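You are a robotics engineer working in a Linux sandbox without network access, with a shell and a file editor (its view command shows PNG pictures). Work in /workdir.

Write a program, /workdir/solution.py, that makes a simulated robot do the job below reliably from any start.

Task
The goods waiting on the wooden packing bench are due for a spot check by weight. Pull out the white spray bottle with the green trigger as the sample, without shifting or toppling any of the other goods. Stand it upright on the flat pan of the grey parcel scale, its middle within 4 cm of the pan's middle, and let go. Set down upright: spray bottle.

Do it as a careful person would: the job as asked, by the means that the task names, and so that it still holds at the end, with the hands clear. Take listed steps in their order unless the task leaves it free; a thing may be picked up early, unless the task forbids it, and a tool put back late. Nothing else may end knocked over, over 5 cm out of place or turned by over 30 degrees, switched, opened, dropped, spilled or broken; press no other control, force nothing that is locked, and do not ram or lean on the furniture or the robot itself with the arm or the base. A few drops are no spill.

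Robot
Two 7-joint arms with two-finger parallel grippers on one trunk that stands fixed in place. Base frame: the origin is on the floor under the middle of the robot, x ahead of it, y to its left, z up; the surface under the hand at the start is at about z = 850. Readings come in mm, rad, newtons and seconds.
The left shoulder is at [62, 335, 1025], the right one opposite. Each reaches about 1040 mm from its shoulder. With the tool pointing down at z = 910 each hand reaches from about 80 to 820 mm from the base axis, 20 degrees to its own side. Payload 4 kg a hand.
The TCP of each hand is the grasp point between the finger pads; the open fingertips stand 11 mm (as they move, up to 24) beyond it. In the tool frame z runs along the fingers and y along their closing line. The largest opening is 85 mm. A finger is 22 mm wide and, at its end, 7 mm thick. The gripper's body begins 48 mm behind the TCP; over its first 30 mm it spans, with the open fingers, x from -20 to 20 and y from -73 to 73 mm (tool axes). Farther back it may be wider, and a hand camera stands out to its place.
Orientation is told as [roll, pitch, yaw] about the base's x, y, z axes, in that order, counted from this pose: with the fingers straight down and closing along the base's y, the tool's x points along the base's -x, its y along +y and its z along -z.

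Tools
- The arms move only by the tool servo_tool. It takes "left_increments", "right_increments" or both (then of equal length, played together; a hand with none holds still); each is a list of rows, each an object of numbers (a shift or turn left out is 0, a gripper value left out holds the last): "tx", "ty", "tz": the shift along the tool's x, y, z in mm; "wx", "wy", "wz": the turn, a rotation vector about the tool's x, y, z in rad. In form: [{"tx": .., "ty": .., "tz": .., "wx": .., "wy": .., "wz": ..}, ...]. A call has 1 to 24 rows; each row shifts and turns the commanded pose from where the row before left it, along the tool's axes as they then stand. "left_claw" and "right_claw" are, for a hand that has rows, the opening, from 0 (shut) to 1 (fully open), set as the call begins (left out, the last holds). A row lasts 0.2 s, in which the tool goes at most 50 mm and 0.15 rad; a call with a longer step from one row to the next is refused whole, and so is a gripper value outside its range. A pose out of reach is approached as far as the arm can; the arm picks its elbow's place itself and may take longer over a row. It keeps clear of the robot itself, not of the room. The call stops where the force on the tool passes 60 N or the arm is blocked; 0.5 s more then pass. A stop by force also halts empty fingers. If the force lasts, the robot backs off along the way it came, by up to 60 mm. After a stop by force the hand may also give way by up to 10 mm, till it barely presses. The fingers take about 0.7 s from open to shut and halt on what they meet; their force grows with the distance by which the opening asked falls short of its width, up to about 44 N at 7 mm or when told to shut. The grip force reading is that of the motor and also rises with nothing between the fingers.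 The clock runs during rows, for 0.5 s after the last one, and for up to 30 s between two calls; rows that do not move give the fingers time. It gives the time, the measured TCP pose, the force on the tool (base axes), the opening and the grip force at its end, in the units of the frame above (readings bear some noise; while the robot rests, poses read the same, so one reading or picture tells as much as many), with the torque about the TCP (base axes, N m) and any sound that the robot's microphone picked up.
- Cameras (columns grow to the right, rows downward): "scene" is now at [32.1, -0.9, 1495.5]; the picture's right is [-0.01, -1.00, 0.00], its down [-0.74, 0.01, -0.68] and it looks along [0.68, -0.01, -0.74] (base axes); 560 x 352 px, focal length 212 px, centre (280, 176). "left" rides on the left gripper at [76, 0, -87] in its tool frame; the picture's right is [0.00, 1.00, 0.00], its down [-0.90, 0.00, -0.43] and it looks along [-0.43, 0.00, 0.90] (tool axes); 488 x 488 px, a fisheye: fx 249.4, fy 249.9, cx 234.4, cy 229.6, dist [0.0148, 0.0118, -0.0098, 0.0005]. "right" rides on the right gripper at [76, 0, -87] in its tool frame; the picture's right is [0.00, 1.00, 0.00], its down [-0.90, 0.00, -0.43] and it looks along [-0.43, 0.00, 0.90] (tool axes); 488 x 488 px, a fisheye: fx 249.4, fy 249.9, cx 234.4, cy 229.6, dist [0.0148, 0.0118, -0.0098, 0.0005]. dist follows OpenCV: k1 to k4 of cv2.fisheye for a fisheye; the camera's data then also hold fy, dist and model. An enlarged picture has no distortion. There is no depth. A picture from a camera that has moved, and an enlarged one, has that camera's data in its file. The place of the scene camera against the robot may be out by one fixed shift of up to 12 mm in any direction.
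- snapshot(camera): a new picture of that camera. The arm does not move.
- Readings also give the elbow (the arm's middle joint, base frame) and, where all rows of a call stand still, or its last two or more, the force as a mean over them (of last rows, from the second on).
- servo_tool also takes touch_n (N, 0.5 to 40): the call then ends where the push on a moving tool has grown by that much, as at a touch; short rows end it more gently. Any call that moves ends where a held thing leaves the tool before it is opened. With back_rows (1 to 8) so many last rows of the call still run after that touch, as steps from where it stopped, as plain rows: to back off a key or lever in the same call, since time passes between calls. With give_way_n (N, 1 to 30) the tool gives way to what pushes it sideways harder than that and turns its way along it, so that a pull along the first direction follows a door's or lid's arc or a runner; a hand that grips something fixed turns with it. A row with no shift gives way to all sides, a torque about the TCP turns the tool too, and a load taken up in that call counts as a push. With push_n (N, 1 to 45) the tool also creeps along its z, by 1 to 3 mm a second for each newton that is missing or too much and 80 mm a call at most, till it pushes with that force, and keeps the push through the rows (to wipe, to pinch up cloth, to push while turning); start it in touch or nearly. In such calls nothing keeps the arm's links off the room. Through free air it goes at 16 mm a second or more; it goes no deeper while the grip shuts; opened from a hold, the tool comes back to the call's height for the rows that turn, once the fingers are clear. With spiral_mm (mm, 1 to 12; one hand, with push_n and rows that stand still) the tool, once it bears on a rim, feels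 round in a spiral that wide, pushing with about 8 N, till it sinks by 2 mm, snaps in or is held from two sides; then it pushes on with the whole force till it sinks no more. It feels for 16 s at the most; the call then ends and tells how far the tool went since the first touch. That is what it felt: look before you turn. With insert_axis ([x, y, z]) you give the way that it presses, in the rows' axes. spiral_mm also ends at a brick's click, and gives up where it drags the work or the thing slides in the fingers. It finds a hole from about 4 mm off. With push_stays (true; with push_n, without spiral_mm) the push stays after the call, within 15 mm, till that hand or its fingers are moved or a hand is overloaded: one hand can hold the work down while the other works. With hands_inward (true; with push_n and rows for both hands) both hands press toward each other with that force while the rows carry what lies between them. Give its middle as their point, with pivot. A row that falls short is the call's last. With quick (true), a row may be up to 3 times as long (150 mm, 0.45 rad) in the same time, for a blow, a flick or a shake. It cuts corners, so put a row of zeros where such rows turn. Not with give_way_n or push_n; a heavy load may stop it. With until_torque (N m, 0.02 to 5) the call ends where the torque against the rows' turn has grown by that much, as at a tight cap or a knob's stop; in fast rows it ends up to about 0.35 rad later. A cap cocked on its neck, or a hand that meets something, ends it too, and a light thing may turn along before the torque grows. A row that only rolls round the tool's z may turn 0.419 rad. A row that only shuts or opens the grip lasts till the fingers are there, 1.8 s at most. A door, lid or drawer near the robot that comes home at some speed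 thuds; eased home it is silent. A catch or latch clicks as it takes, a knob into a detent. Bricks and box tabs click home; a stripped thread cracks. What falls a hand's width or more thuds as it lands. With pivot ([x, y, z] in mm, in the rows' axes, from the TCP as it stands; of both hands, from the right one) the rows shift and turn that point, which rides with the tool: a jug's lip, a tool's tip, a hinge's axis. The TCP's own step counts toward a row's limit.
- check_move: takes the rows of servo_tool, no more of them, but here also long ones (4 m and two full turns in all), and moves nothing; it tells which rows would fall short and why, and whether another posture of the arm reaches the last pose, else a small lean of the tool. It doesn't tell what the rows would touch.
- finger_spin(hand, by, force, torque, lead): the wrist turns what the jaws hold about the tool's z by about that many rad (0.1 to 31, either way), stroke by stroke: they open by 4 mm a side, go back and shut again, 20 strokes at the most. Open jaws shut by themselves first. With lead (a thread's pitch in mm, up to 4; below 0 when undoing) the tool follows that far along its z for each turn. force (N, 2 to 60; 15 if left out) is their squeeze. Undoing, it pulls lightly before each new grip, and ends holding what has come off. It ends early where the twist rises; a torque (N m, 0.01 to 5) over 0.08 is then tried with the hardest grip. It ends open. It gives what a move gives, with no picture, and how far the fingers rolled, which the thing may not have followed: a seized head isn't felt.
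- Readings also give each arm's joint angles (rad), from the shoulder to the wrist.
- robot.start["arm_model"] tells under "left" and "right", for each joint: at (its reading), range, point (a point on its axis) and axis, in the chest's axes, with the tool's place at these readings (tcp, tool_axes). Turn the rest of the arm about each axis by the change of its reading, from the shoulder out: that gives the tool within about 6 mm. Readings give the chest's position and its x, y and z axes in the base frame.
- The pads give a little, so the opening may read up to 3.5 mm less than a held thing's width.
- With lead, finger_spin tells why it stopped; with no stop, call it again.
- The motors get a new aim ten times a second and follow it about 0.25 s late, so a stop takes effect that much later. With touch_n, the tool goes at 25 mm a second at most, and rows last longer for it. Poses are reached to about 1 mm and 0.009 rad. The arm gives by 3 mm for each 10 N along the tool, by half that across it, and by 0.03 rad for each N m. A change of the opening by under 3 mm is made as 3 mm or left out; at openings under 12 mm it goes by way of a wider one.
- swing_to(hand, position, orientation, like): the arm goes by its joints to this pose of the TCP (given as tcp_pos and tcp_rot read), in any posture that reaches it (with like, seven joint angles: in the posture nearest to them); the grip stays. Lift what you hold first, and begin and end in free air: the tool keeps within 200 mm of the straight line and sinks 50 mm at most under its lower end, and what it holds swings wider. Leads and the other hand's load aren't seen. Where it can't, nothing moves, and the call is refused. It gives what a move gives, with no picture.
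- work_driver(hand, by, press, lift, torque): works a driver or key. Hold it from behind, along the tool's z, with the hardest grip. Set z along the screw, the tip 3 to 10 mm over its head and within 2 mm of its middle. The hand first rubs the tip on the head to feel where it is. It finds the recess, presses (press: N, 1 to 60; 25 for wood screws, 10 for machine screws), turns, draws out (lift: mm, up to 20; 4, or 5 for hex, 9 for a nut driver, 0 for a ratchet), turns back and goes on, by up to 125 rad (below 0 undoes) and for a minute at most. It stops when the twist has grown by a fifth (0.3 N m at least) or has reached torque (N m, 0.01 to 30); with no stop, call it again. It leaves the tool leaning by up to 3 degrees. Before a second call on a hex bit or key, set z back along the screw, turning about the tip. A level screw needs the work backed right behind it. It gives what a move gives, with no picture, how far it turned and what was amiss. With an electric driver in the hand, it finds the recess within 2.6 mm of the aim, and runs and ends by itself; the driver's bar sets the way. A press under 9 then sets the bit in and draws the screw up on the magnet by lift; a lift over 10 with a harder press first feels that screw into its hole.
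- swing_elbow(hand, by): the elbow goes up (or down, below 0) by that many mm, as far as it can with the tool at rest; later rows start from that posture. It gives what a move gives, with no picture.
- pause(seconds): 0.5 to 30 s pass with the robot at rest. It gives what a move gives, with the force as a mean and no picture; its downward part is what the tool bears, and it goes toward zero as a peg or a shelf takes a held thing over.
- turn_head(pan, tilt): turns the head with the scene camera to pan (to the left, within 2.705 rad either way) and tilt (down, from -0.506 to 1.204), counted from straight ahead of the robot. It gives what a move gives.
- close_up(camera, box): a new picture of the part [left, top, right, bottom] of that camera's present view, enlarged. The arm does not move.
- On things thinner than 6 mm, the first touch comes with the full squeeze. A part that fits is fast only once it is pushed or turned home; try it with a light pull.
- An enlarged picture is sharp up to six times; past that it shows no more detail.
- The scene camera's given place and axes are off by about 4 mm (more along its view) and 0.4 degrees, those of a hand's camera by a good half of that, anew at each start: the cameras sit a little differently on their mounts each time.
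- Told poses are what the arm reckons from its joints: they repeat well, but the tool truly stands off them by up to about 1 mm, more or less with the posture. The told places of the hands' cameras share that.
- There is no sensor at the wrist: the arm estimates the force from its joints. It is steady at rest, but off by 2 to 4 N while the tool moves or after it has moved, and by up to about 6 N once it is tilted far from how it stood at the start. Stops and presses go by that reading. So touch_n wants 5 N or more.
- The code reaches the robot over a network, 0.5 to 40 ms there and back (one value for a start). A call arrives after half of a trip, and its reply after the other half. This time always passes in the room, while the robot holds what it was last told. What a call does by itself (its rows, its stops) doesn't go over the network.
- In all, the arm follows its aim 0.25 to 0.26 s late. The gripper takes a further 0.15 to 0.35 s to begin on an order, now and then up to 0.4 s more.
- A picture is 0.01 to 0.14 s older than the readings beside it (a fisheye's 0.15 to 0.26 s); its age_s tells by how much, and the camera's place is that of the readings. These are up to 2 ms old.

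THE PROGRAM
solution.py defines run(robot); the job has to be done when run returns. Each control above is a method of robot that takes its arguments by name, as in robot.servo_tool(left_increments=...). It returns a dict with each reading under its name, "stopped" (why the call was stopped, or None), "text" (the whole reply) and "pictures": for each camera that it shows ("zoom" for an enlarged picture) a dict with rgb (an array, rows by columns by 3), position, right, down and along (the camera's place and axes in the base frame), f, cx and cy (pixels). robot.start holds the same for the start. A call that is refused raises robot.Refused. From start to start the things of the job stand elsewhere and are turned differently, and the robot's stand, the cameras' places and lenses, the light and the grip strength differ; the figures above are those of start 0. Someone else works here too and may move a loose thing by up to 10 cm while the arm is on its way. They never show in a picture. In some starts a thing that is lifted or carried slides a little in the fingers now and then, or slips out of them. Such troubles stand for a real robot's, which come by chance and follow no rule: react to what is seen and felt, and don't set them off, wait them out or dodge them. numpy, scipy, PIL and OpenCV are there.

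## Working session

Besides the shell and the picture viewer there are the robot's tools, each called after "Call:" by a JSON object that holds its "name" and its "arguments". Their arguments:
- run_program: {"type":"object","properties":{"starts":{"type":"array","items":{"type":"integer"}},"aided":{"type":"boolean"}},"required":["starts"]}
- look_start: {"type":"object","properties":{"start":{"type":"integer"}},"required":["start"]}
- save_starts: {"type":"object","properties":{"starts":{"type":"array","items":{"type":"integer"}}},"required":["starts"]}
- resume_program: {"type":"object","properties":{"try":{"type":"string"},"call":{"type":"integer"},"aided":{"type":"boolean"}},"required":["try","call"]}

Start 0 reads:
t: 0.0
left_tcp_pos: [339.4, 162.2, 1199.6]
left_tcp_rot: [0.0, 0.0, 0.0]
left_ft_force: [0.0, 0.0, 0.0]
left_ft_torque: [0.0, 0.0, 0.0]
left_opening: 85.2
left_finger_force: 0.1
left_joint angles: [0.449, 0.045, -0.094, 1.319, 0.003, 1.777, 2.601]
left_elbow: [79.0, 327.0, 1445.0]
right_tcp_pos: [338.6, -163.5, 1199.6]
right_tcp_rot: [0.0, 0.002, 0.0]
right_ft_force: [0.0, 0.0, 0.0]
right_ft_torque: [0.0, 0.0, 0.0]
right_opening: 85.2
right_finger_force: 0.1
right_joint angles: [0.536, 0.042, 0.002, 1.325, -0.002, 1.777, 2.608]
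right_elbow: [78.2, -326.1, 1445.0]
chest position: [0.1, -0.1, 1024.7]
chest axes: [[1.0, -0.0002, 0.0], [0.0002, 1.0, 0.0], [0.0, 0.0, 1.0]]
head pan, tilt: [-0.01, 0.829]
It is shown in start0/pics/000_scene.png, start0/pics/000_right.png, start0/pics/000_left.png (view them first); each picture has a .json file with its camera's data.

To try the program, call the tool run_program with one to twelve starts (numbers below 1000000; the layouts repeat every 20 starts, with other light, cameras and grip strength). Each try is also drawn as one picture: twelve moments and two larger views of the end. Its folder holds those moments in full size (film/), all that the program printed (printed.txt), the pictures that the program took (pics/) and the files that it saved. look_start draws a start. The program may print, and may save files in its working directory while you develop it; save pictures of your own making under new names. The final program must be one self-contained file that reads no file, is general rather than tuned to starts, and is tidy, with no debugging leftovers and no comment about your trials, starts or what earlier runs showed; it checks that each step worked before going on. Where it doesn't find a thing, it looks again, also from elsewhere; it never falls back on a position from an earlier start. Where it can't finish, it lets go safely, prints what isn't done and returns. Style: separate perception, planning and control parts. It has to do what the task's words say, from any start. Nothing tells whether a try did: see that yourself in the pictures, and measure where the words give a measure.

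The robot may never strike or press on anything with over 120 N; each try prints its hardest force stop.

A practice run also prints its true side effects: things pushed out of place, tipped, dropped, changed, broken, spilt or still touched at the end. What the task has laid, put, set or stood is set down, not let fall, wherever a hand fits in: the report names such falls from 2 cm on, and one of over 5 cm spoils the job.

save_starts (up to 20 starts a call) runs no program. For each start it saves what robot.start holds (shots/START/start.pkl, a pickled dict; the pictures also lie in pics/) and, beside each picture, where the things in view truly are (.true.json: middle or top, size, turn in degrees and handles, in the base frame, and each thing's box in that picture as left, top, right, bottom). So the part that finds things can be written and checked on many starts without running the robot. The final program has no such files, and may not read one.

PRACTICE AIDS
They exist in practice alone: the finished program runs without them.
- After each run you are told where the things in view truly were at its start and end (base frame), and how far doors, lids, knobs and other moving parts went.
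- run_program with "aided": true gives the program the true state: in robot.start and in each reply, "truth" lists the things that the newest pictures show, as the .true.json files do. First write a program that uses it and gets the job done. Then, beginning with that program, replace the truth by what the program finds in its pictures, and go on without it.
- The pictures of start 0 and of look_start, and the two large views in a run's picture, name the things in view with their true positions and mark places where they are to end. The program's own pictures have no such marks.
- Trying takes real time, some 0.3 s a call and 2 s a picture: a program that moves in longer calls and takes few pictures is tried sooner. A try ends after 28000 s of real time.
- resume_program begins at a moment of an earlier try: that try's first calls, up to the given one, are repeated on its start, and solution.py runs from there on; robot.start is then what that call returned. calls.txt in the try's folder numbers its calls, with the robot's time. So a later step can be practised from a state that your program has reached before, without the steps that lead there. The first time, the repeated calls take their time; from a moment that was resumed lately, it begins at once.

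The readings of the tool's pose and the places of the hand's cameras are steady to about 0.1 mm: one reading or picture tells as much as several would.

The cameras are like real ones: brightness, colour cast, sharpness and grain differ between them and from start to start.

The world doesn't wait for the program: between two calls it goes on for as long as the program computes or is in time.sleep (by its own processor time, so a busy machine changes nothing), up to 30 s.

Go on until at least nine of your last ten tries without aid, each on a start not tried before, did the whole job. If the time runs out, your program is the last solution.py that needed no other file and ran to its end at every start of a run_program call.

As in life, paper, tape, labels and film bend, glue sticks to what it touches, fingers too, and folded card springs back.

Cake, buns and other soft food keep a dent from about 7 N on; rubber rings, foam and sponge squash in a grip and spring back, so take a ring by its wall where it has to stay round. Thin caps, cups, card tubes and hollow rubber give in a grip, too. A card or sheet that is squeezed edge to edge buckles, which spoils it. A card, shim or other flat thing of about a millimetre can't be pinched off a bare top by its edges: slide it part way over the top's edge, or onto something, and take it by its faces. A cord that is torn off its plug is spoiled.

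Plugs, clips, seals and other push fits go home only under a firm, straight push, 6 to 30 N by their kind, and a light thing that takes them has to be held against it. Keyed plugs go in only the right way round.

```bash
cd /workdir; ls -laR . | head -50; cat start0/pics/*.json; nproc; free -g; python3 -V; pip list 2>/dev/null
```

```text
.:
total 16
drwxr-xr-x  4 agent agent 4096 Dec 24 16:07 .
drwxr-xr-x 22 root  root  4096 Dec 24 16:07 ..
drwxr-xr-x  2 agent agent 4096 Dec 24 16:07 pics
drwxr-xr-x  3 agent agent 4096 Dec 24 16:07 start0

./pics:
total 8
drwxr-xr-x 2 agent agent 4096 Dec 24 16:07 .
drwxr-xr-x 4 agent agent 4096 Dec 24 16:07 ..

./start0:
total 12
drwxr-xr-x 3 agent agent 4096 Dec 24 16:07 .
drwxr-xr-x 4 agent agent 4096 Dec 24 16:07 ..
drwxr-xr-x 2 agent agent 4096 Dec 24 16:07 pics

./start0/pics:
total 952
drwxr-xr-x 2 agent agent   4096 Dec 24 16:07 .
drwxr-xr-x 3 agent agent   4096 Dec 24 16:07 ..
-rw-r--r-- 1 agent agent    268 Jan  1  1970 000_left.json
-rw-r--r-- 1 agent agent 313896 Jan  1  1970 000_left.png
-rw-r--r-- 1 agent agent    270 Jan  1  1970 000_right.json
-rw-r--r-- 1 agent agent 317424 Jan  1  1970 000_right.png
-rw-r--r-- 1 agent agent    192 Jan  1  1970 000_scene.json
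-rw-r--r-- 1 agent agent 315882 Jan  1  1970 000_scene.png
{"position": [263.2, 162.9, 1286.5], "right": [-0.001, 1.0, 0.0013], "down": [0.9031, 0.0003, 0.4296], "along": [0.4296, 0.0016, -0.9031], "f": 249.4, "cx": 234.4, "cy": 229.6, "fy": 249.9, "dist": [0.0148, 0.0118, -0.0098, 0.0005], "model": "fisheye", "age_s": 0.176}{"position": [263.2, -162.1, 1286.9], "right": [-0.0015, 1.0, 0.0012], "down": [0.9039, 0.0008, 0.4276], "along": [0.4276, 0.0018, -0.9039], "f": 249.4, "cx": 234.4, "cy": 229.6, "fy": 249.9, "dist": [0.0148, 0.0118, -0.0098, 0.0005], "model": "fisheye", "age_s": 0.222}{"position": [32.1, -0.9, 1495.5], "right": [-0.0098, -1.0, 0.0], "down": [-0.7377, 0.0073, -0.6751], "along": [0.6751, -0.0066, -0.7377], "f": 212.2, "cx": 280.0, "cy": 176.0, "age_s": 0.029}2
               total        used        free      shared  buff/cache   available
Mem:               3           0           3           0           0           3
Swap:              0           0           0
Python 3.13.15
```

View /workdir/start0/pics/000_scene.png

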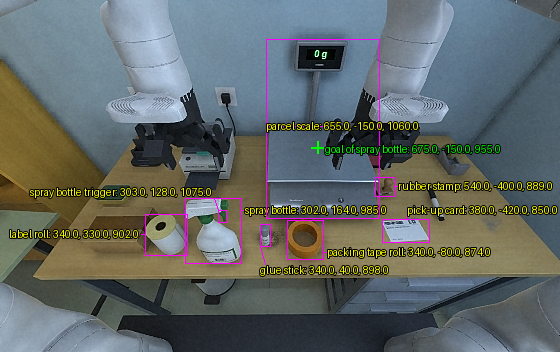

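View /workdir/start0/pics/000_right.png

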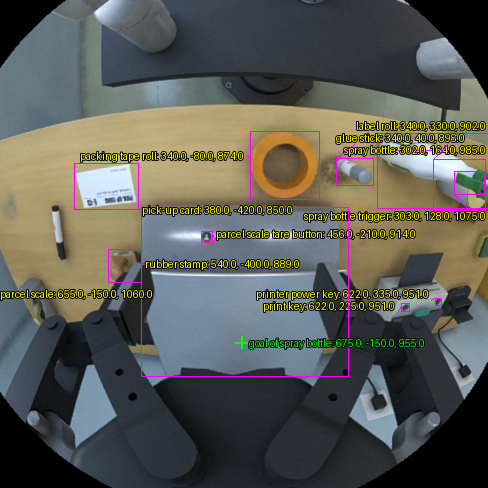

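View /workdir/start0/pics/000_left.png

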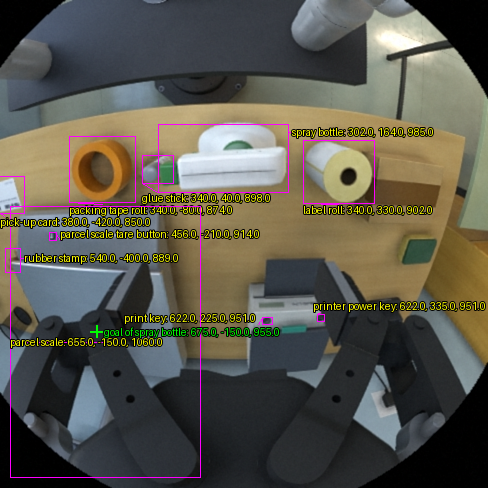

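Call:
{"name": "save_starts", "arguments": {"starts": [0,1,2,3,4,5,6,7,8,9,10,11,12,13,14,15,16,17,18,19]}}

```text
shots/0: start.pkl, pics/000_scene.true.json, pics/000_right.true.json, pics/000_left.true.json
shots/1: start.pkl, pics/000_scene.true.json, pics/000_right.true.json, pics/000_left.true.json
shots/2: start.pkl, pics/000_scene.true.json, pics/000_right.true.json, pics/000_left.true.json
shots/3: start.pkl, pics/000_scene.true.json, pics/000_right.true.json, pics/000_left.true.json
shots/4: start.pkl, pics/000_scene.true.json, pics/000_right.true.json, pics/000_left.true.json
shots/5: start.pkl, pics/000_scene.true.json, pics/000_right.true.json, pics/000_left.true.json
shots/6: start.pkl, pics/000_scene.true.json, pics/000_right.true.json, pics/000_left.true.json
shots/7: start.pkl, pics/000_scene.true.json, pics/000_right.true.json, pics/000_left.true.json
shots/8: start.pkl, pics/000_scene.true.json, pics/000_right.true.json, pics/000_left.true.json
shots/9: start.pkl, pics/000_scene.true.json, pics/000_right.true.json, pics/000_left.true.json
shots/10: start.pkl, pics/000_scene.true.json, pics/000_right.true.json, pics/000_left.true.json
shots/11: start.pkl, pics/000_scene.true.json, pics/000_right.true.json, pics/000_left.true.json
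shots/12: start.pkl, pics/000_scene.true.json, pics/000_right.true.json, pics/000_left.true.json
shots/13: start.pkl, pics/000_scene.true.json, pics/000_right.true.json, pics/000_left.true.json
shots/14: start.pkl, pics/000_scene.true.json, pics/000_right.true.json, pics/000_left.true.json
shots/15: start.pkl, pics/000_scene.true.json, pics/000_right.true.json, pics/000_left.true.json
shots/16: start.pkl, pics/000_scene.true.json, pics/000_right.true.json, pics/000_left.true.json
shots/17: start.pkl, pics/000_scene.true.json, pics/000_right.true.json, pics/000_left.true.json
shots/18: start.pkl, pics/000_scene.true.json, pics/000_right.true.json, pics/000_left.true.json
shots/19: start.pkl, pics/000_scene.true.json, pics/000_right.true.json, pics/000_left.true.json
```

```bash
cd /workdir; ls shots/0 shots/0/pics; cat shots/0/pics/000_scene.true.json; echo; python3 -c "
import pickle,numpy as np
d=pickle.load(open('shots/0/start.pkl','rb'))
for k,v in d.items():
    if k=='pictures':
        for c,p in v.items():
            print(c,{a:(b if a!='rgb' else b.shape) for a,b in p.items()})
    else: print(k,repr(v))
import scipy,cv2,PIL
print(np.__version__,scipy.__version__,cv2.__version__,PIL.__version__)
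"; python3 -c "import matplotlib" ; python3 -c "import sklearn"; python3 -c "import torch"; which gcc
```

```text
shots/0:
pics
start.pkl

shots/0/pics:
000_left.json
000_left.png
000_left.true.json
000_right.json
000_right.png
000_right.true.json
000_scene.json
000_scene.png
000_scene.true.json
{"time_s": 0.0, "things": [{"name": "spray bottle", "centre": [302.0, 164.0, 985.0], "size": [111.0, 58.0, 270.0], "yaw": 92.0, "tilt": 0, "foot_top_z": [850.0, 1120.0], "box": [185, 198, 241, 263]}, {"name": "parcel scale pan", "top": [675.0, -150.0, 955.0], "size": [356.0, 330.0], "yaw": -90.0}, {"name": "spray bottle trigger", "centre": [303.0, 128.0, 1075.0], "handles": [[304.0, 121.0, 1070.0]], "moves": "turns", "axis": [1.0, 0.04, 0.0], "pivot": [303.0, 132.0, 1098.0], "now": -0.0, "shut_open": [0.0, 20.0], "box": [218, 210, 226, 222]}, {"name": "parcel scale tare button", "centre": [456.0, -210.0, 914.0], "handles": [[456.0, -210.0, 916.0]], "moves": "slides", "axis": [0.51, 0.0, -0.86], "now": -0.0, "shut_open": [0.0, 2.0]}, {"name": "glue stick", "centre": [340.0, 40.0, 898.0], "size": [25.0, 24.0, 97.0], "yaw": -90.0, "tilt": 0, "foot_top_z": [850.0, 947.0], "box": [260, 224, 270, 246]}, {"name": "packing tape roll", "centre": [340.0, -80.0, 874.0], "size": [106.0, 103.0, 48.0], "yaw": -90.0, "tilt": 0, "foot_top_z": [850.0, 898.0], "box": [287, 220, 323, 259]}, {"name": "label roll", "centre": [340.0, 330.0, 902.0], "size": [80.0, 80.0, 104.0], "yaw": -90.0, "tilt": 0, "foot_top_z": [850.0, 954.0], "box": [145, 214, 187, 255]}, {"name": "print key", "centre": [622.0, 225.0, 951.0], "handles": [[622.0, 225.0, 952.0]], "moves": "slides", "axis": [0.0, 0.0, -1.0], "now": -0.0, "shut_open": [0.0, 2.0]}, {"name": "printer power key", "centre": [622.0, 335.0, 951.0], "handles":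 [[622.0, 335.0, 952.0]], "moves": "slides", "axis": [0.0, 0.0, -1.0], "now": -0.0, "shut_open": [0.0, 2.0]}, {"name": "parcel scale", "centre": [655.0, -150.0, 1060.0], "size": [380.0, 470.0, 420.0], "yaw": -90.0, "tilt": 0, "foot_top_z": [850.0, 1270.0], "box": [266, 39, 379, 218]}, {"name": "pick-up card", "centre": [380.0, -420.0, 850.0], "size": [127.0, 76.0, 0.0], "yaw": -86.0, "tilt": 0, "foot_top_z": [850.0, 850.0], "box": [382, 219, 429, 242]}, {"name": "rubber stamp", "centre": [540.0, -400.0, 889.0], "size": [62.0, 32.0, 78.0], "yaw": -82.0, "tilt": 0, "foot_top_z": [850.0, 928.0], "handles": [[540.0, -400.0, 911.0]], "box": [375, 177, 394, 196]}]}
stopped None
text 't: 0.0\nleft_tcp_pos: [339.4, 162.2, 1199.6]\nleft_tcp_rot: [0.0, 0.0, 0.0]\nleft_ft_force: [0.0, 0.0, 0.0]\nleft_ft_torque: [0.0, 0.0, 0.0]\nleft_opening: 85.2\nleft_finger_force: 0.1\nleft_joint angles: [0.449, 0.045, -0.094, 1.319, 0.003, 1.777, 2.601]\nleft_elbow: [79.0, 327.0, 1445.0]\nright_tcp_pos: [338.6, -163.5, 1199.6]\nright_tcp_rot: [0.0, 0.002, 0.0]\nright_ft_force: [0.0, 0.0, 0.0]\nright_ft_torque: [0.0, 0.0, 0.0]\nright_opening: 85.2\nright_finger_force: 0.1\nright_joint angles: [0.536, 0.042, 0.002, 1.325, -0.002, 1.777, 2.608]\nright_elbow: [78.2, -326.1, 1445.0]\nchest position: [0.1, -0.1, 1024.7]\nchest axes: [[1.0, -0.0002, 0.0], [0.0002, 1.0, 0.0], [0.0, 0.0, 1.0]]\nhead pan, tilt: [-0.01, 0.829]'
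t 0.0
left_tcp_pos [339.4, 162.2, 1199.6]
left_tcp_rot [0.0, 0.0, 0.0]
left_ft_force [0.0, 0.0, 0.0]
left_ft_torque [0.0, 0.0, 0.0]
left_opening 85.2
left_finger_force 0.1
left_joint angles [0.449, 0.045, -0.094, 1.319, 0.003, 1.777, 2.601]
left_elbow [79.0, 327.0, 1445.0]
right_tcp_pos [338.6, -163.5, 1199.6]
right_tcp_rot [0.0, 0.002, 0.0]
right_ft_force [0.0, 0.0, 0.0]
right_ft_torque [0.0, 0.0, 0.0]
right_opening 85.2
right_finger_force 0.1
right_joint angles [0.536, 0.042, 0.002, 1.325, -0.002, 1.777, 2.608]
right_elbow [78.2, -326.1, 1445.0]
chest position [0.1, -0.1, 1024.7]
chest axes [[1.0, -0.0002, 0.0], [0.0002, 1.0, 0.0], [0.0, 0.0, 1.0]]
head pan, tilt [-0.01, 0.829]
scene {'position': array([ 3.2100e+01, -9.0000e-01,  1.4955e+03]), 'right': array([-0.0098, -1.    ,  0.    ]), 'down': array([-0.7377,  0.0073, -0.6751]), 'along': array([ 0.6751, -0.0066, -0.7377]), 'f': 212.2, 'cx': 280.0, 'cy': 176.0, 'age_s': 0.029, 'rgb': (352, 560, 3)}
right {'position': array([ 263.2, -162.1, 1286.9]), 'right': array([-0.0015,  1.    ,  0.0012]), 'down': array([9.039e-01, 8.000e-04, 4.276e-01]), 'along': array([ 0.4276,  0.0018, -0.9039]), 'f': 249.4, 'cx': 234.4, 'cy': 229.6, 'fy': 249.9, 'dist': array([ 0.0148,  0.0118, -0.0098,  0.0005]), 'model': 'fisheye', 'age_s': 0.222, 'rgb': (488, 488, 3)}
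left {'position': array([ 263.2,  162.9, 1286.5]), 'right': array([-0.001 ,  1.    ,  0.0013]), 'down': array([9.031e-01, 3.000e-04, 4.296e-01]), 'along': array([ 0.4296,  0.0016, -0.9031]), 'f': 249.4, 'cx': 234.4, 'cy': 229.6, 'fy': 249.9, 'dist': array([ 0.0148,  0.0118, -0.0098,  0.0005]), 'model': 'fisheye', 'age_s': 0.176, 'rgb': (488, 488, 3)}
arm_model {'left': {'at': [0.44872, 0.04608, -0.09442, 1.31947, 0.00419, 1.7764, 2.59984], 'range': [[-3.05433, 3.05433], [-2.19911, 2.19911], [-3.05433, 3.05433], [0.03491, 2.53073], [-3.05433, 3.05433], [-2.04204, 2.04204], [-3.05433, 3.05433]], 'point': [[60.0, 330.0, -128.4], [62.3, 334.8, 0.0], [73.8, 336.4, 210.2], [79.2, 326.7, 420.3], [250.7, 216.0, 462.9], [339.5, 162.4, 484.5], [339.4, 162.2, 317.1]], 'axis': [[0.0, 0.0, -1.0], [0.4338, 0.901, 0.0], [0.0414, -0.02, 0.9989], [0.5167, 0.8562, -0.0043], [0.8386, -0.5051, 0.2041], [0.5159, 0.8566, -0.0002], [-0.0002, -0.0001, -1.0]], 'slides': [False, False, False, False, False, False, False], 'tcp': [339.3, 162.2, 175.0], 'tool_axes': [[-1.0, 0.0003, 0.0002], [0.0003, 1.0, -0.0001], [-0.0002, -0.0001, -1.0]]}, 'right': {'at': [0.53547, 0.04171, 0.00209, 1.32453, -0.00105, 1.77762, 2.60787], 'range': [[-3.05433, 3.05433], [-2.19911, 2.19911], [-3.05433, 3.05433], [0.03491, 2.53073], [-3.05433, 3.05433], [-2.04204, 2.04204], [-3.05433, 3.05433]], 'point': [[60.0, -330.0, -128.4], [62.7, -334.6, 0.0], [73.5, -335.6, 210.2], [77.8, -325.7, 420.4], [250.3, -216.4, 462.7], [339.5, -163.5, 484.3], [339.0, -163.4, 316.8]], 'axis': [[0.0, 0.0, 1.0], [-0.5102, 0.86, 0.0], [-0.0358, -0.0212, -0.9991], [-0.5085, 0.8611, -0.0001], [-0.8431, -0.4979, -0.2031], [-0.5087, 0.8609, 0.001], [0.0024, 0.0003, 1.0]], 'slides': [False, False, False, False, False, False, False], 'tcp': [338.7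, -163.4, 174.8], 'tool_axes': [[-1.0, 0.0, 0.0024], [0.0, 1.0, -0.0003], [-0.0024, -0.0003, -1.0]]}}
2.3.5 1.16.1 4.12.0 12.3.0Traceback (most recent call last):
  File "<string>", line 1, in <module>
    import matplotlib
ModuleNotFoundError: No module named 'matplotlib'
Traceback (most recent call last):
  File "<string>", line 1, in <module>
    import sklearn
ModuleNotFoundError: No module named 'sklearn'
Traceback (most recent call last):
  File "<string>", line 1, in <module>
    import torch
ModuleNotFoundError: No module named 'torch'
which: no gcc in (/usr/local/sbin:/usr/local/bin:/usr/sbin:/usr/bin:/sbin:/bin)
```

```bash
cd /workdir; mkdir -p view; python3 -c "
import pickle,numpy as np,cv2
ims=[]
for s in range(20):
    d=pickle.load(open(f'shots/{s}/start.pkl','rb'))
    im=d['pictures']['scene']['rgb'].copy()
    cv2.putText(im,str(s),(5,25),0,0.9,(255,255,0),2)
    ims.append(im)
for k in range(0,20,10):
    rows=[np.hstack(ims[k+i:k+i+2]) for i in range(0,10,2)]
    cv2.imwrite(f'view/scenes{k}.png',np.vstack(rows)[...,::-1])
"
```

```text
(no output)
```

View /workdir/view/scenes0.png

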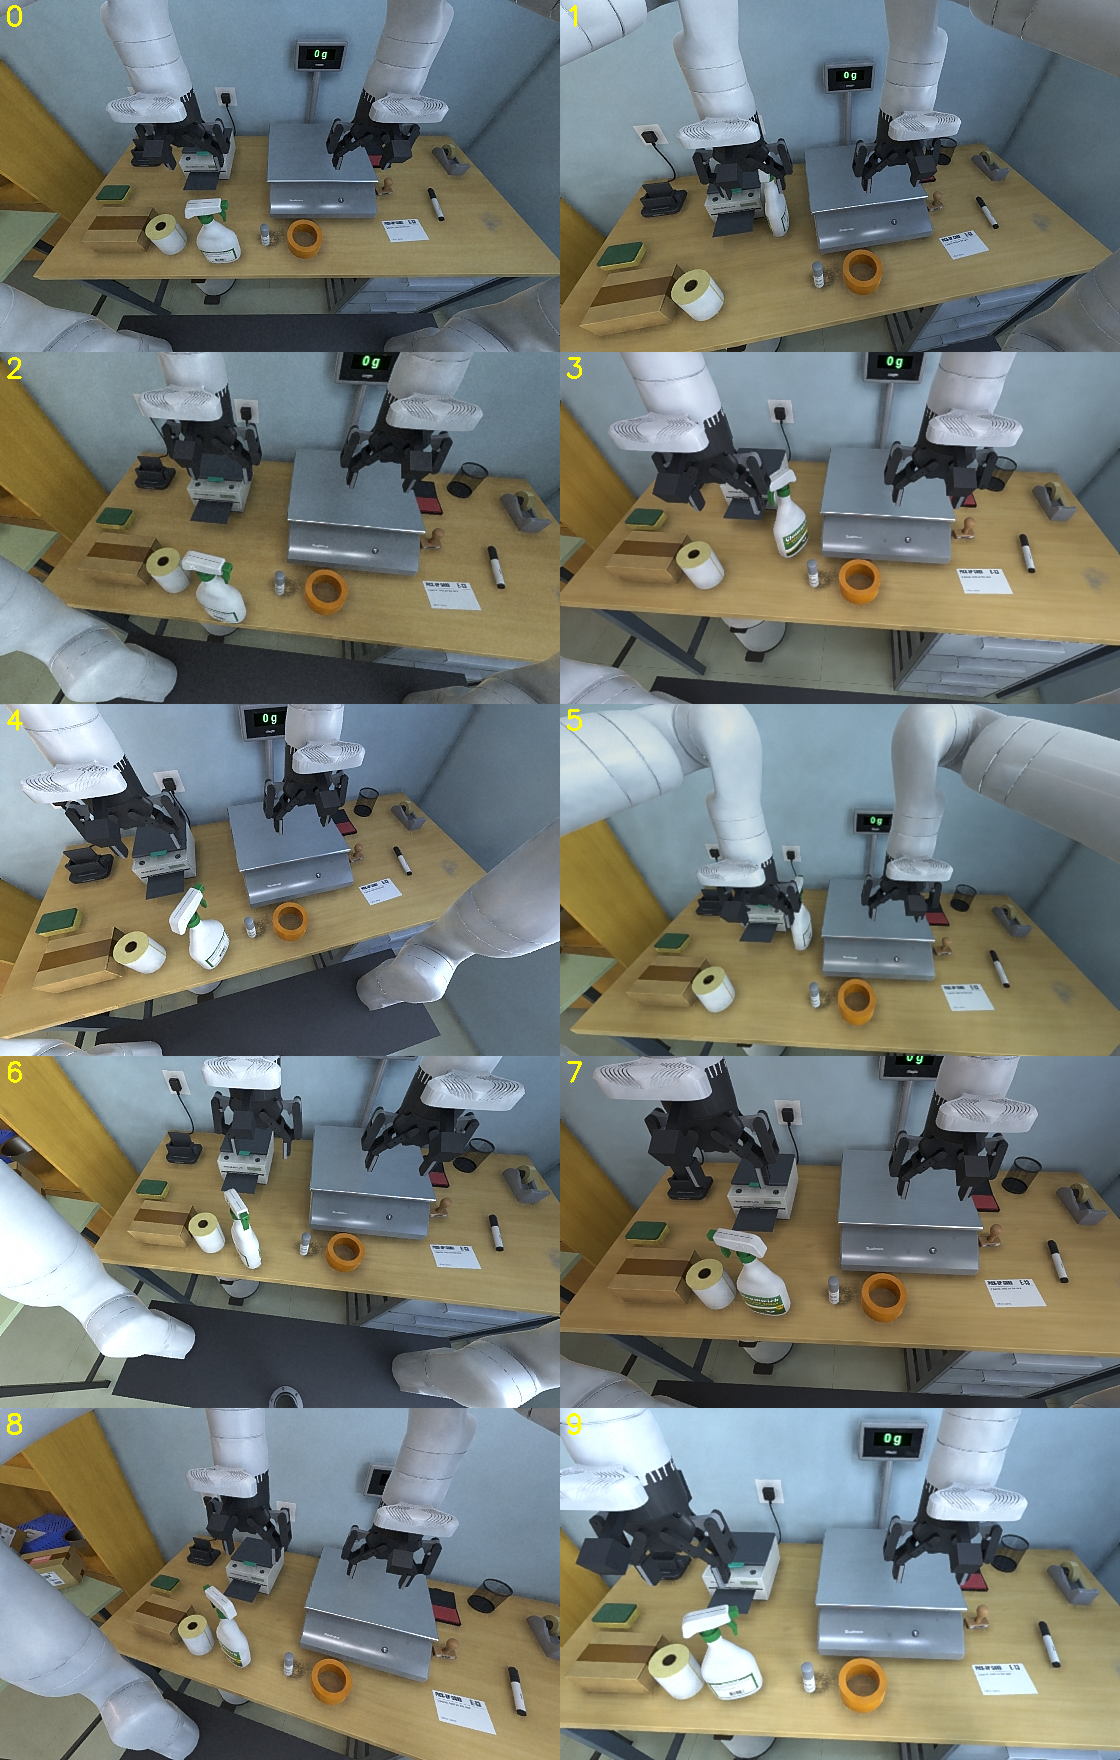

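View /workdir/view/scenes10.png

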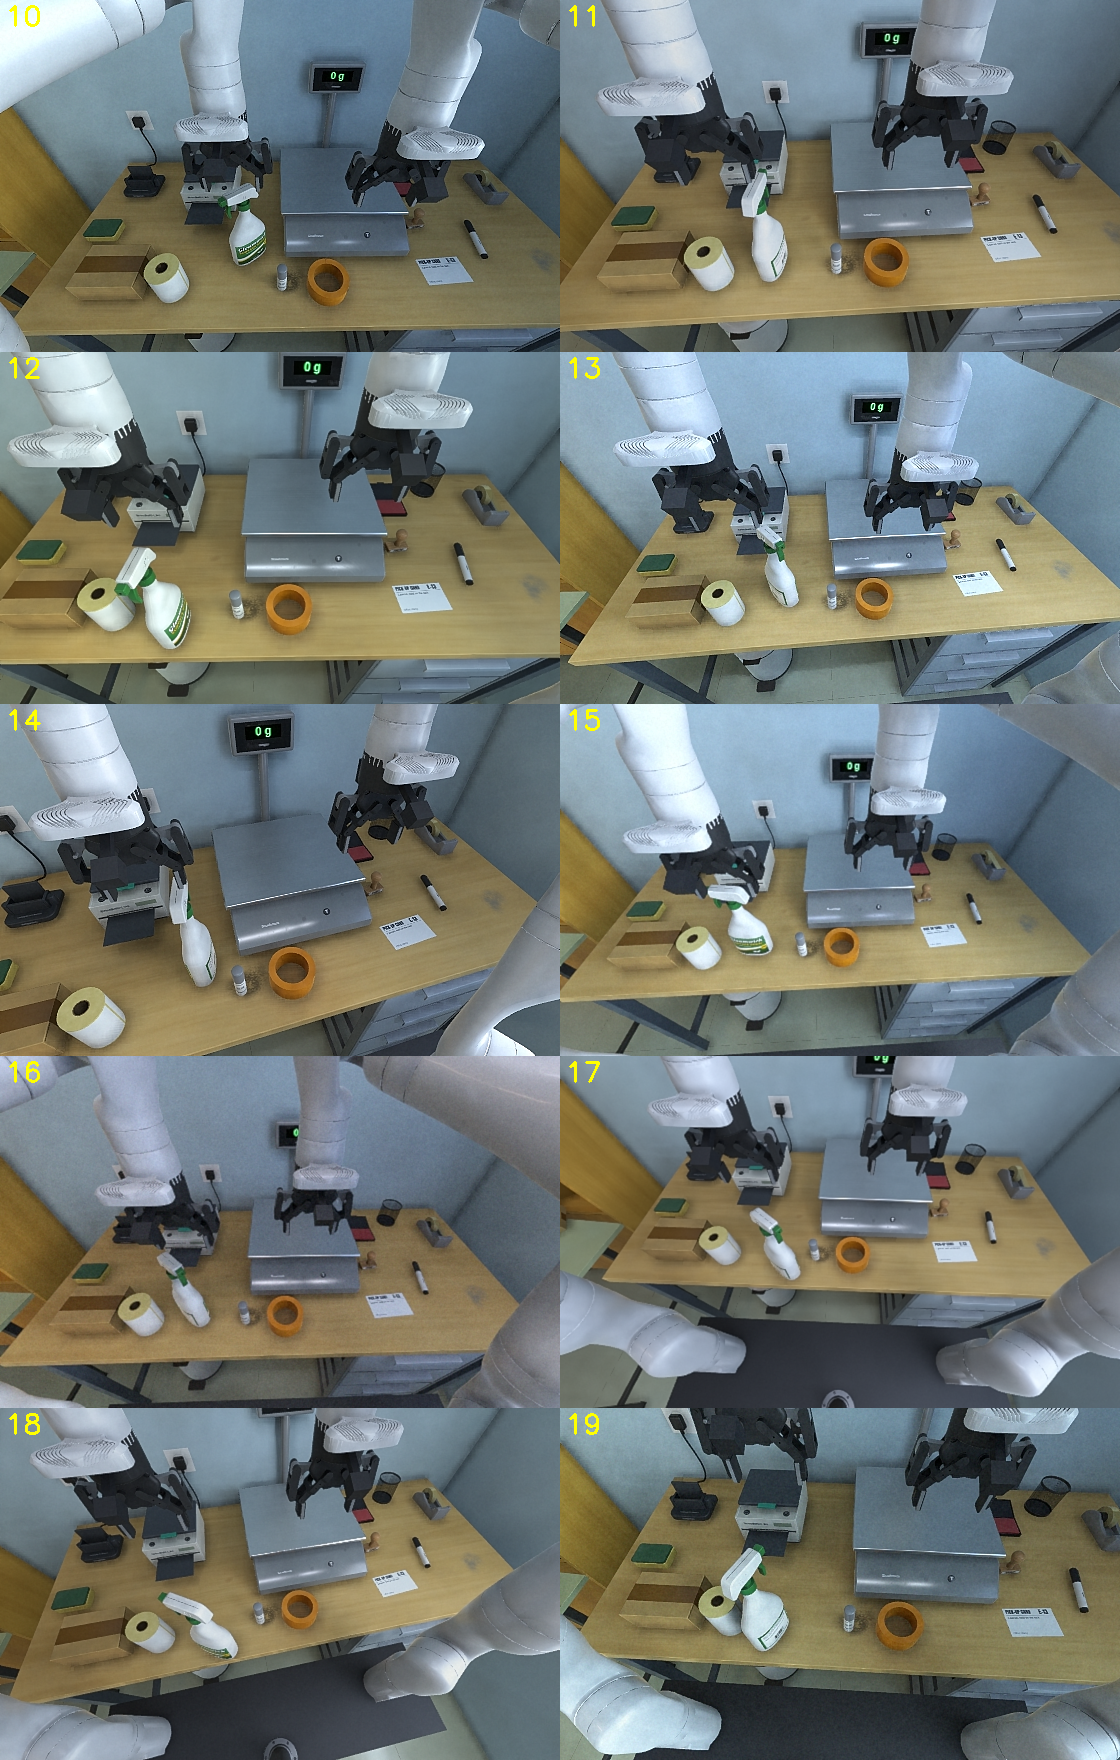

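```bash
cd /workdir; python3 -c "
import json,pickle
for s in range(20):
    T={}
    for c in ['scene','left','right']:
        for t in json.load(open(f'shots/{s}/pics/000_{c}.true.json'))['things']: T[t['name']]=t
    d=pickle.load(open(f'shots/{s}/start.pkl','rb'))
    b=T['spray bottle'];p=T['parcel scale pan'];tr=T.get('spray bottle trigger',{})
    print(s,'B',b['centre'],b['size'],b['yaw'],'tr',tr.get('centre'),'P',p['top'],p['size'],p['yaw'],d['left_tcp_pos'],d['head pan, tilt'])
    print('     ',[(n,t['centre'][:2]) for n,t in T.items() if 'size' in t and 'centre' in t and n not in('spray bottle',)])
"
```

```text
0 B [302.0, 164.0, 985.0] [111.0, 58.0, 270.0] 92.0 tr [303.0, 128.0, 1075.0] P [675.0, -150.0, 955.0] [356.0, 330.0] -90.0 [339.4, 162.2, 1199.6] [-0.01, 0.829]
      [('glue stick', [340.0, 40.0]), ('packing tape roll', [340.0, -80.0]), ('label roll', [340.0, 330.0]), ('parcel scale', [655.0, -150.0]), ('pick-up card', [380.0, -420.0]), ('rubber stamp', [540.0, -400.0])]
1 B [567.0, 96.0, 985.0] [111.0, 58.0, 270.0] 175.0 tr None P [675.0, -200.0, 955.0] [356.0, 330.0] -90.0 [366.4, 84.2, 1199.9] [-0.19, 0.716]
      [('glue stick', [340.0, -10.0]), ('packing tape roll', [340.0, -130.0]), ('label roll', [340.0, 280.0]), ('parcel scale', [655.0, -200.0])]
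2 B [221.0, 168.0, 985.0] [111.0, 58.0, 270.0] 80.0 tr [214.0, 132.0, 1075.0] P [625.0, -150.0, 955.0] [356.0, 330.0] -90.0 [345.3, 149.2, 1200.3] [0.112, 0.916]
      [('glue stick', [290.0, 40.0]), ('packing tape roll', [290.0, -80.0]), ('label roll', [290.0, 330.0]), ('parcel scale', [605.0, -150.0]), ('label printer', [606.0, 280.0]), ('rubber stamp', [490.0, -400.0])]
3 B [511.0, 168.0, 985.0] [111.0, 58.0, 270.0] -29.0 tr [479.0, 186.0, 1075.0] P [725.0, -100.0, 955.0] [356.0, 330.0] -90.0 [322.4, 194.0, 1199.7] [0.059, 0.855]
      [('glue stick', [390.0, 90.0]), ('packing tape roll', [390.0, -30.0]), ('label roll', [390.0, 380.0]), ('pick-up card', [430.0, -370.0])]
4 B [267.0, 99.0, 985.0] [111.0, 58.0, 270.0] 144.0 tr [297.0, 78.0, 1075.0] P [625.0, -200.0, 955.0] [356.0, 330.0] -90.0 [354.0, 128.0, 1199.6] [-0.258, 0.942]
      [('packing tape roll', [290.0, -130.0]), ('glue stick', [290.0, -10.0]), ('label roll', [290.0, 280.0]), ('parcel scale', [605.0, -200.0]), ('label printer', [606.0, 230.0]), ('unlabelled parcel', [320.0, 432.0])]
5 B [573.0, 171.0, 985.0] [111.0, 58.0, 270.0] 174.0 tr None P [675.0, -100.0, 955.0] [356.0, 330.0] -90.0 [336.6, 167.6, 1199.8] [0.051, 0.609]
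      [('glue stick', [340.0, 90.0]), ('packing tape roll', [340.0, -30.0]), ('label roll', [340.0, 380.0]), ('parcel scale', [655.0, -100.0]), ('pick-up card', [380.0, -370.0]), ('rubber stamp', [540.0, -350.0])]
6 B [309.0, 153.0, 985.0] [111.0, 58.0, 270.0] 37.0 tr [280.0, 131.0, 1075.0] P [675.0, -200.0, 955.0] [356.0, 330.0] -90.0 [362.7, 100.3, 1200.0] [0.122, 1.009]
      [('glue stick', [340.0, -10.0]), ('packing tape roll', [340.0, -130.0]), ('label roll', [340.0, 280.0]), ('parcel scale', [655.0, -200.0]), ('label printer', [656.0, 230.0])]
7 B [320.0, 201.0, 985.0] [111.0, 58.0, 270.0] -98.0 tr [325.0, 238.0, 1075.0] P [675.0, -150.0, 955.0] [356.0, 330.0] -90.0 [331.3, 180.1, 1236.3] [0.045, 0.876]
      [('packing tape roll', [340.0, -80.0]), ('glue stick', [340.0, 40.0]), ('label roll', [340.0, 330.0]), ('parcel scale', [655.0, -150.0])]
8 B [294.0, 259.0, 985.0] [111.0, 58.0, 270.0] -115.0 tr [309.0, 293.0, 1075.0] P [625.0, -100.0, 955.0] [356.0, 330.0] -90.0 [329.3, 182.5, 1234.1] [0.314, 0.789]
      [('packing tape roll', [290.0, -30.0]), ('glue stick', [290.0, 90.0]), ('parcel scale', [605.0, -100.0]), ('label roll', [290.0, 380.0])]
9 B [336.0, 252.0, 985.0] [111.0, 58.0, 270.0] 107.0 tr [346.0, 216.0, 1075.0] P [675.0, -100.0, 955.0] [356.0, 330.0] -90.0 [305.2, 219.2, 1234.4] [0.038, 0.784]
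      [('packing tape roll', [340.0, -30.0]), ('glue stick', [340.0, 90.0]), ('label roll', [340.0, 380.0]), ('parcel scale', [655.0, -100.0]), ('pick-up card', [380.0, -370.0]), ('rubber stamp', [540.0, -350.0])]
10 B [439.0, 85.0, 985.0] [111.0, 58.0, 270.0] -51.0 tr [416.0, 113.0, 1075.0] P [675.0, -200.0, 955.0] [356.0, 330.0] -90.0 [367.4, 81.8, 1199.8] [-0.009, 0.714]
      [('glue stick', [340.0, -10.0]), ('packing tape roll', [340.0, -130.0]), ('label roll', [340.0, 280.0]), ('parcel scale', [655.0, -200.0])]
11 B [418.0, 144.0, 985.0] [111.0, 58.0, 270.0] 169.0 tr [454.0, 137.0, 1075.0] P [725.0, -200.0, 955.0] [356.0, 330.0] -90.0 [340.1, 161.0, 1220.5] [-0.054, 0.738]
      [('label roll', [390.0, 280.0]), ('glue stick', [390.0, -10.0]), ('packing tape roll', [390.0, -130.0]), ('unlabelled parcel', [420.0, 432.0])]
12 B [308.0, 233.0, 985.0] [111.0, 58.0, 270.0] -4.0 tr [271.0, 235.0, 1075.0] P [675.0, -100.0, 955.0] [356.0, 330.0] -90.0 [323.9, 191.3, 1199.9] [-0.017, 0.834]
      [('glue stick', [340.0, 90.0]), ('label roll', [340.0, 380.0]), ('packing tape roll', [340.0, -30.0]), ('parcel scale', [655.0, -100.0]), ('pick-up card', [380.0, -370.0]), ('rubber stamp', [540.0, -350.0])]
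13 B [436.0, 128.0, 985.0] [111.0, 58.0, 270.0] 39.0 tr [408.0, 105.0, 1075.0] P [725.0, -200.0, 955.0] [356.0, 330.0] -90.0 [342.9, 154.9, 1235.8] [-0.082, 0.764]
      [('packing tape roll', [390.0, -130.0]), ('glue stick', [390.0, -10.0]), ('label roll', [390.0, 280.0])]
14 B [425.0, 66.0, 985.0] [111.0, 58.0, 270.0] 172.0 tr [462.0, 61.0, 1075.0] P [675.0, -200.0, 955.0] [356.0, 330.0] -90.0 [365.3, 89.2, 1199.9] [-0.265, 0.789]
      [('glue stick', [340.0, -10.0]), ('label roll', [340.0, 280.0]), ('packing tape roll', [340.0, -130.0]), ('pick-up card', [380.0, -470.0]), ('rubber stamp', [540.0, -450.0]), ('parcel scale', [655.0, -200.0])]
15 B [415.0, 241.0, 985.0] [111.0, 58.0, 270.0] -95.0 tr [419.0, 278.0, 1075.0] P [725.0, -100.0, 955.0] [356.0, 330.0] -90.0 [328.9, 183.4, 1199.8] [-0.056, 0.759]
      [('glue stick', [390.0, 90.0]), ('packing tape roll', [390.0, -30.0]), ('label roll', [390.0, 380.0])]
16 B [363.0, 244.0, 985.0] [111.0, 58.0, 270.0] 49.0 tr [340.0, 216.0, 1075.0] P [675.0, -100.0, 955.0] [356.0, 330.0] -90.0 [334.3, 172.0, 1199.9] [-0.033, 0.757]
      [('glue stick', [340.0, 90.0]), ('packing tape roll', [340.0, -30.0]), ('label roll', [340.0, 380.0]), ('parcel scale', [655.0, -100.0])]
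17 B [298.0, 177.0, 985.0] [111.0, 58.0, 270.0] 51.0 tr [276.0, 148.0, 1075.0] P [675.0, -100.0, 955.0] [356.0, 330.0] -90.0 [329.5, 181.8, 1199.9] [0.04, 0.979]
      [('glue stick', [340.0, 90.0]), ('packing tape roll', [340.0, -30.0]), ('label roll', [340.0, 380.0]), ('parcel scale', [655.0, -100.0]), ('pick-up card', [380.0, -370.0]), ('rubber stamp', [540.0, -350.0])]
18 B [234.0, 116.0, 985.0] [111.0, 58.0, 270.0] -122.0 tr [253.0, 147.0, 1075.0] P [625.0, -200.0, 955.0] [356.0, 330.0] -90.0 [350.5, 136.3, 1200.1] [-0.199, 1.018]
      [('packing tape roll', [290.0, -130.0]), ('label roll', [290.0, 280.0]), ('glue stick', [290.0, -10.0]), ('parcel scale', [605.0, -200.0]), ('label printer', [606.0, 230.0]), ('unlabelled parcel', [320.0, 432.0])]
19 B [268.0, 176.0, 985.0] [111.0, 58.0, 270.0] 153.0 tr [301.0, 159.0, 1075.0] P [625.0, -200.0, 955.0] [356.0, 330.0] -90.0 [356.0, 119.3, 1228.5] [0.054, 1.0]
      [('packing tape roll', [290.0, -130.0]), ('glue stick', [290.0, -10.0]), ('label roll', [290.0, 280.0]), ('parcel scale', [605.0, -200.0]), ('label printer', [606.0, 230.0])]
```

```bash
cd /workdir; python3 -c "
import pickle,numpy as np,cv2
ims=[]
for s in range(20):
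    d=pickle.load(open(f'shots/{s}/start.pkl','rb'))
    im=d['pictures']['left']['rgb'].copy()
    cv2.putText(im,str(s),(5,25),0,0.9,(255,255,0),2)
    ims.append(im[:400])
    print(s,d['left_tcp_rot'],d['right_tcp_pos'],d['right_tcp_rot'],d['pictures']['scene']['position'],d['pictures']['scene']['f'],d['pictures']['left']['f'],d['pictures']['left']['rgb'].shape,d['chest position'])
rows=[np.hstack(ims[i:i+4]) for i in range(0,12,4)]
cv2.imwrite(f'view/left0.png',np.vstack(rows)[...,::-1])
"
```

```text
0 [0.0, 0.0, 0.0] [338.6, -163.5, 1199.6] [0.0, 0.002, 0.0] [ 3.2100e+01 -9.0000e-01  1.4955e+03] 212.2 249.4 (488, 488, 3) [0.1, -0.1, 1024.7]
1 [0.0, 0.0, -0.002] [337.5, -166.2, 1199.6] [0.0, 0.0, 0.0] [  36.6  -17.9 1506. ] 235.8 249.4 (488, 488, 3) [-0.0, 0.0, 1024.9]
2 [-0.002, 0.0, -0.002] [355.0, -124.9, 1199.9] [-0.002, 0.0, -0.002] [  26.1    9.1 1488. ] 244.0 249.4 (488, 488, 3) [0.2, 0.1, 1024.8]
3 [0.0, 0.0, 0.0] [356.6, -119.5, 1200.0] [0.0, 0.0, 0.0] [  30.4    5.1 1493.3] 266.3 249.4 (488, 488, 3) [0.1, -0.0, 1024.8]
4 [0.0, 0.0, 0.0] [343.5, -155.8, 1199.9] [0.0, -0.002, -0.002] [  22.2  -20.7 1485.9] 213.4 249.4 (488, 488, 3) [-0.2, 0.0, 1024.7]
5 [0.0, 0.0, 0.0] [363.6, -96.1, 1199.7] [-0.002, 0.0, 0.002] [  42.8    5.1 1516.2] 209.3 249.4 (488, 488, 3) [-0.0, -0.1, 1024.8]
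6 [0.0, 0.0, 0.0] [346.7, -145.2, 1199.8] [0.0, 0.0, 0.0] [  19.5    9.4 1480.7] 223.0 249.4 (488, 488, 3) [0.1, -0.1, 1024.7]
7 [-0.001, -0.002, 0.005] [356.2, -118.6, 1199.8] [0.0, 0.0, 0.002] [  29.2    3.9 1491.5] 270.1 249.4 (488, 488, 3) [0.0, -0.0, 1025.1]
8 [0.0, 0.0, 0.0] [372.1, -53.7, 1200.7] [0.003, 0.0, -0.001] [  30.1   27.9 1499.2] 218.8 249.4 (488, 488, 3) [0.1, 0.0, 1024.8]
9 [0.0, 0.002, -0.002] [358.1, -113.8, 1199.9] [0.002, -0.002, -0.007] [  34.8    3.5 1499.7] 285.5 249.4 (488, 488, 3) [-0.1, 0.1, 1024.8]
10 [0.002, 0.0, 0.0] [326.9, -186.2, 1199.5] [0.0, 0.0, -0.002] [ 3.8400e+01 -8.0000e-01  1.5061e+03] 244.4 249.4 (488, 488, 3) [0.1, 0.1, 1024.8]
11 [0.0, 0.0, 0.0] [350.0, -137.4, 1226.0] [0.0, 0.0, 0.0] [  37.1   -5.1 1503.8] 284.9 249.4 (488, 488, 3) [-0.2, 0.1, 1024.8]
12 [-0.002, 0.0, 0.0] [351.4, -134.7, 1222.9] [0.0, 0.0, 0.0] [  31.8   -1.5 1495.1] 279.3 249.4 (488, 488, 3) [0.0, -0.0, 1024.8]
13 [0.0, -0.002, 0.0] [347.4, -144.4, 1200.0] [0.0, 0.0, -0.002] [  35.5   -7.5 1501.5] 240.8 249.4 (488, 488, 3) [-0.1, 0.1, 1024.7]
14 [0.0, 0.0, -0.002] [374.6, -267.3, 1199.9] [0.002, 0.0, -0.002] [  31.4  -23.7 1499.1] 287.4 249.4 (488, 488, 3) [-0.0, 0.0, 1024.7]
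15 [0.0, 0.0, -0.002] [360.9, -104.8, 1223.5] [0.0, 0.0, 0.0] [  35.9   -5.2 1501.9] 225.1 249.4 (488, 488, 3) [0.1, -0.1, 1024.8]
16 [0.0, 0.0, 0.0] [368.4, -76.2, 1199.8] [0.0, 0.0, 0.0] [  36.1   -3.  1502.1] 216.5 249.4 (488, 488, 3) [0.1, 0.0, 1024.8]
17 [0.0, 0.0, 0.0] [362.4, -99.6, 1200.5] [0.0, -0.002, 0.0] [  22.3    3.1 1483.1] 213.6 249.4 (488, 488, 3) [-0.4, -0.1, 1025.0]
18 [-0.002, 0.0, 0.0] [336.2, -168.0, 1200.0] [0.0, 0.0, 0.0] [  18.1  -15.  1480.2] 221.3 249.4 (488, 488, 3) [0.2, 0.1, 1024.9]
19 [0.0, 0.002, -0.002] [346.5, -148.6, 1199.6] [0.0, 0.0, -0.002] [  20.7    4.1 1481.4] 269.0 249.4 (488, 488, 3) [-0.1, -0.0, 1024.7]
```

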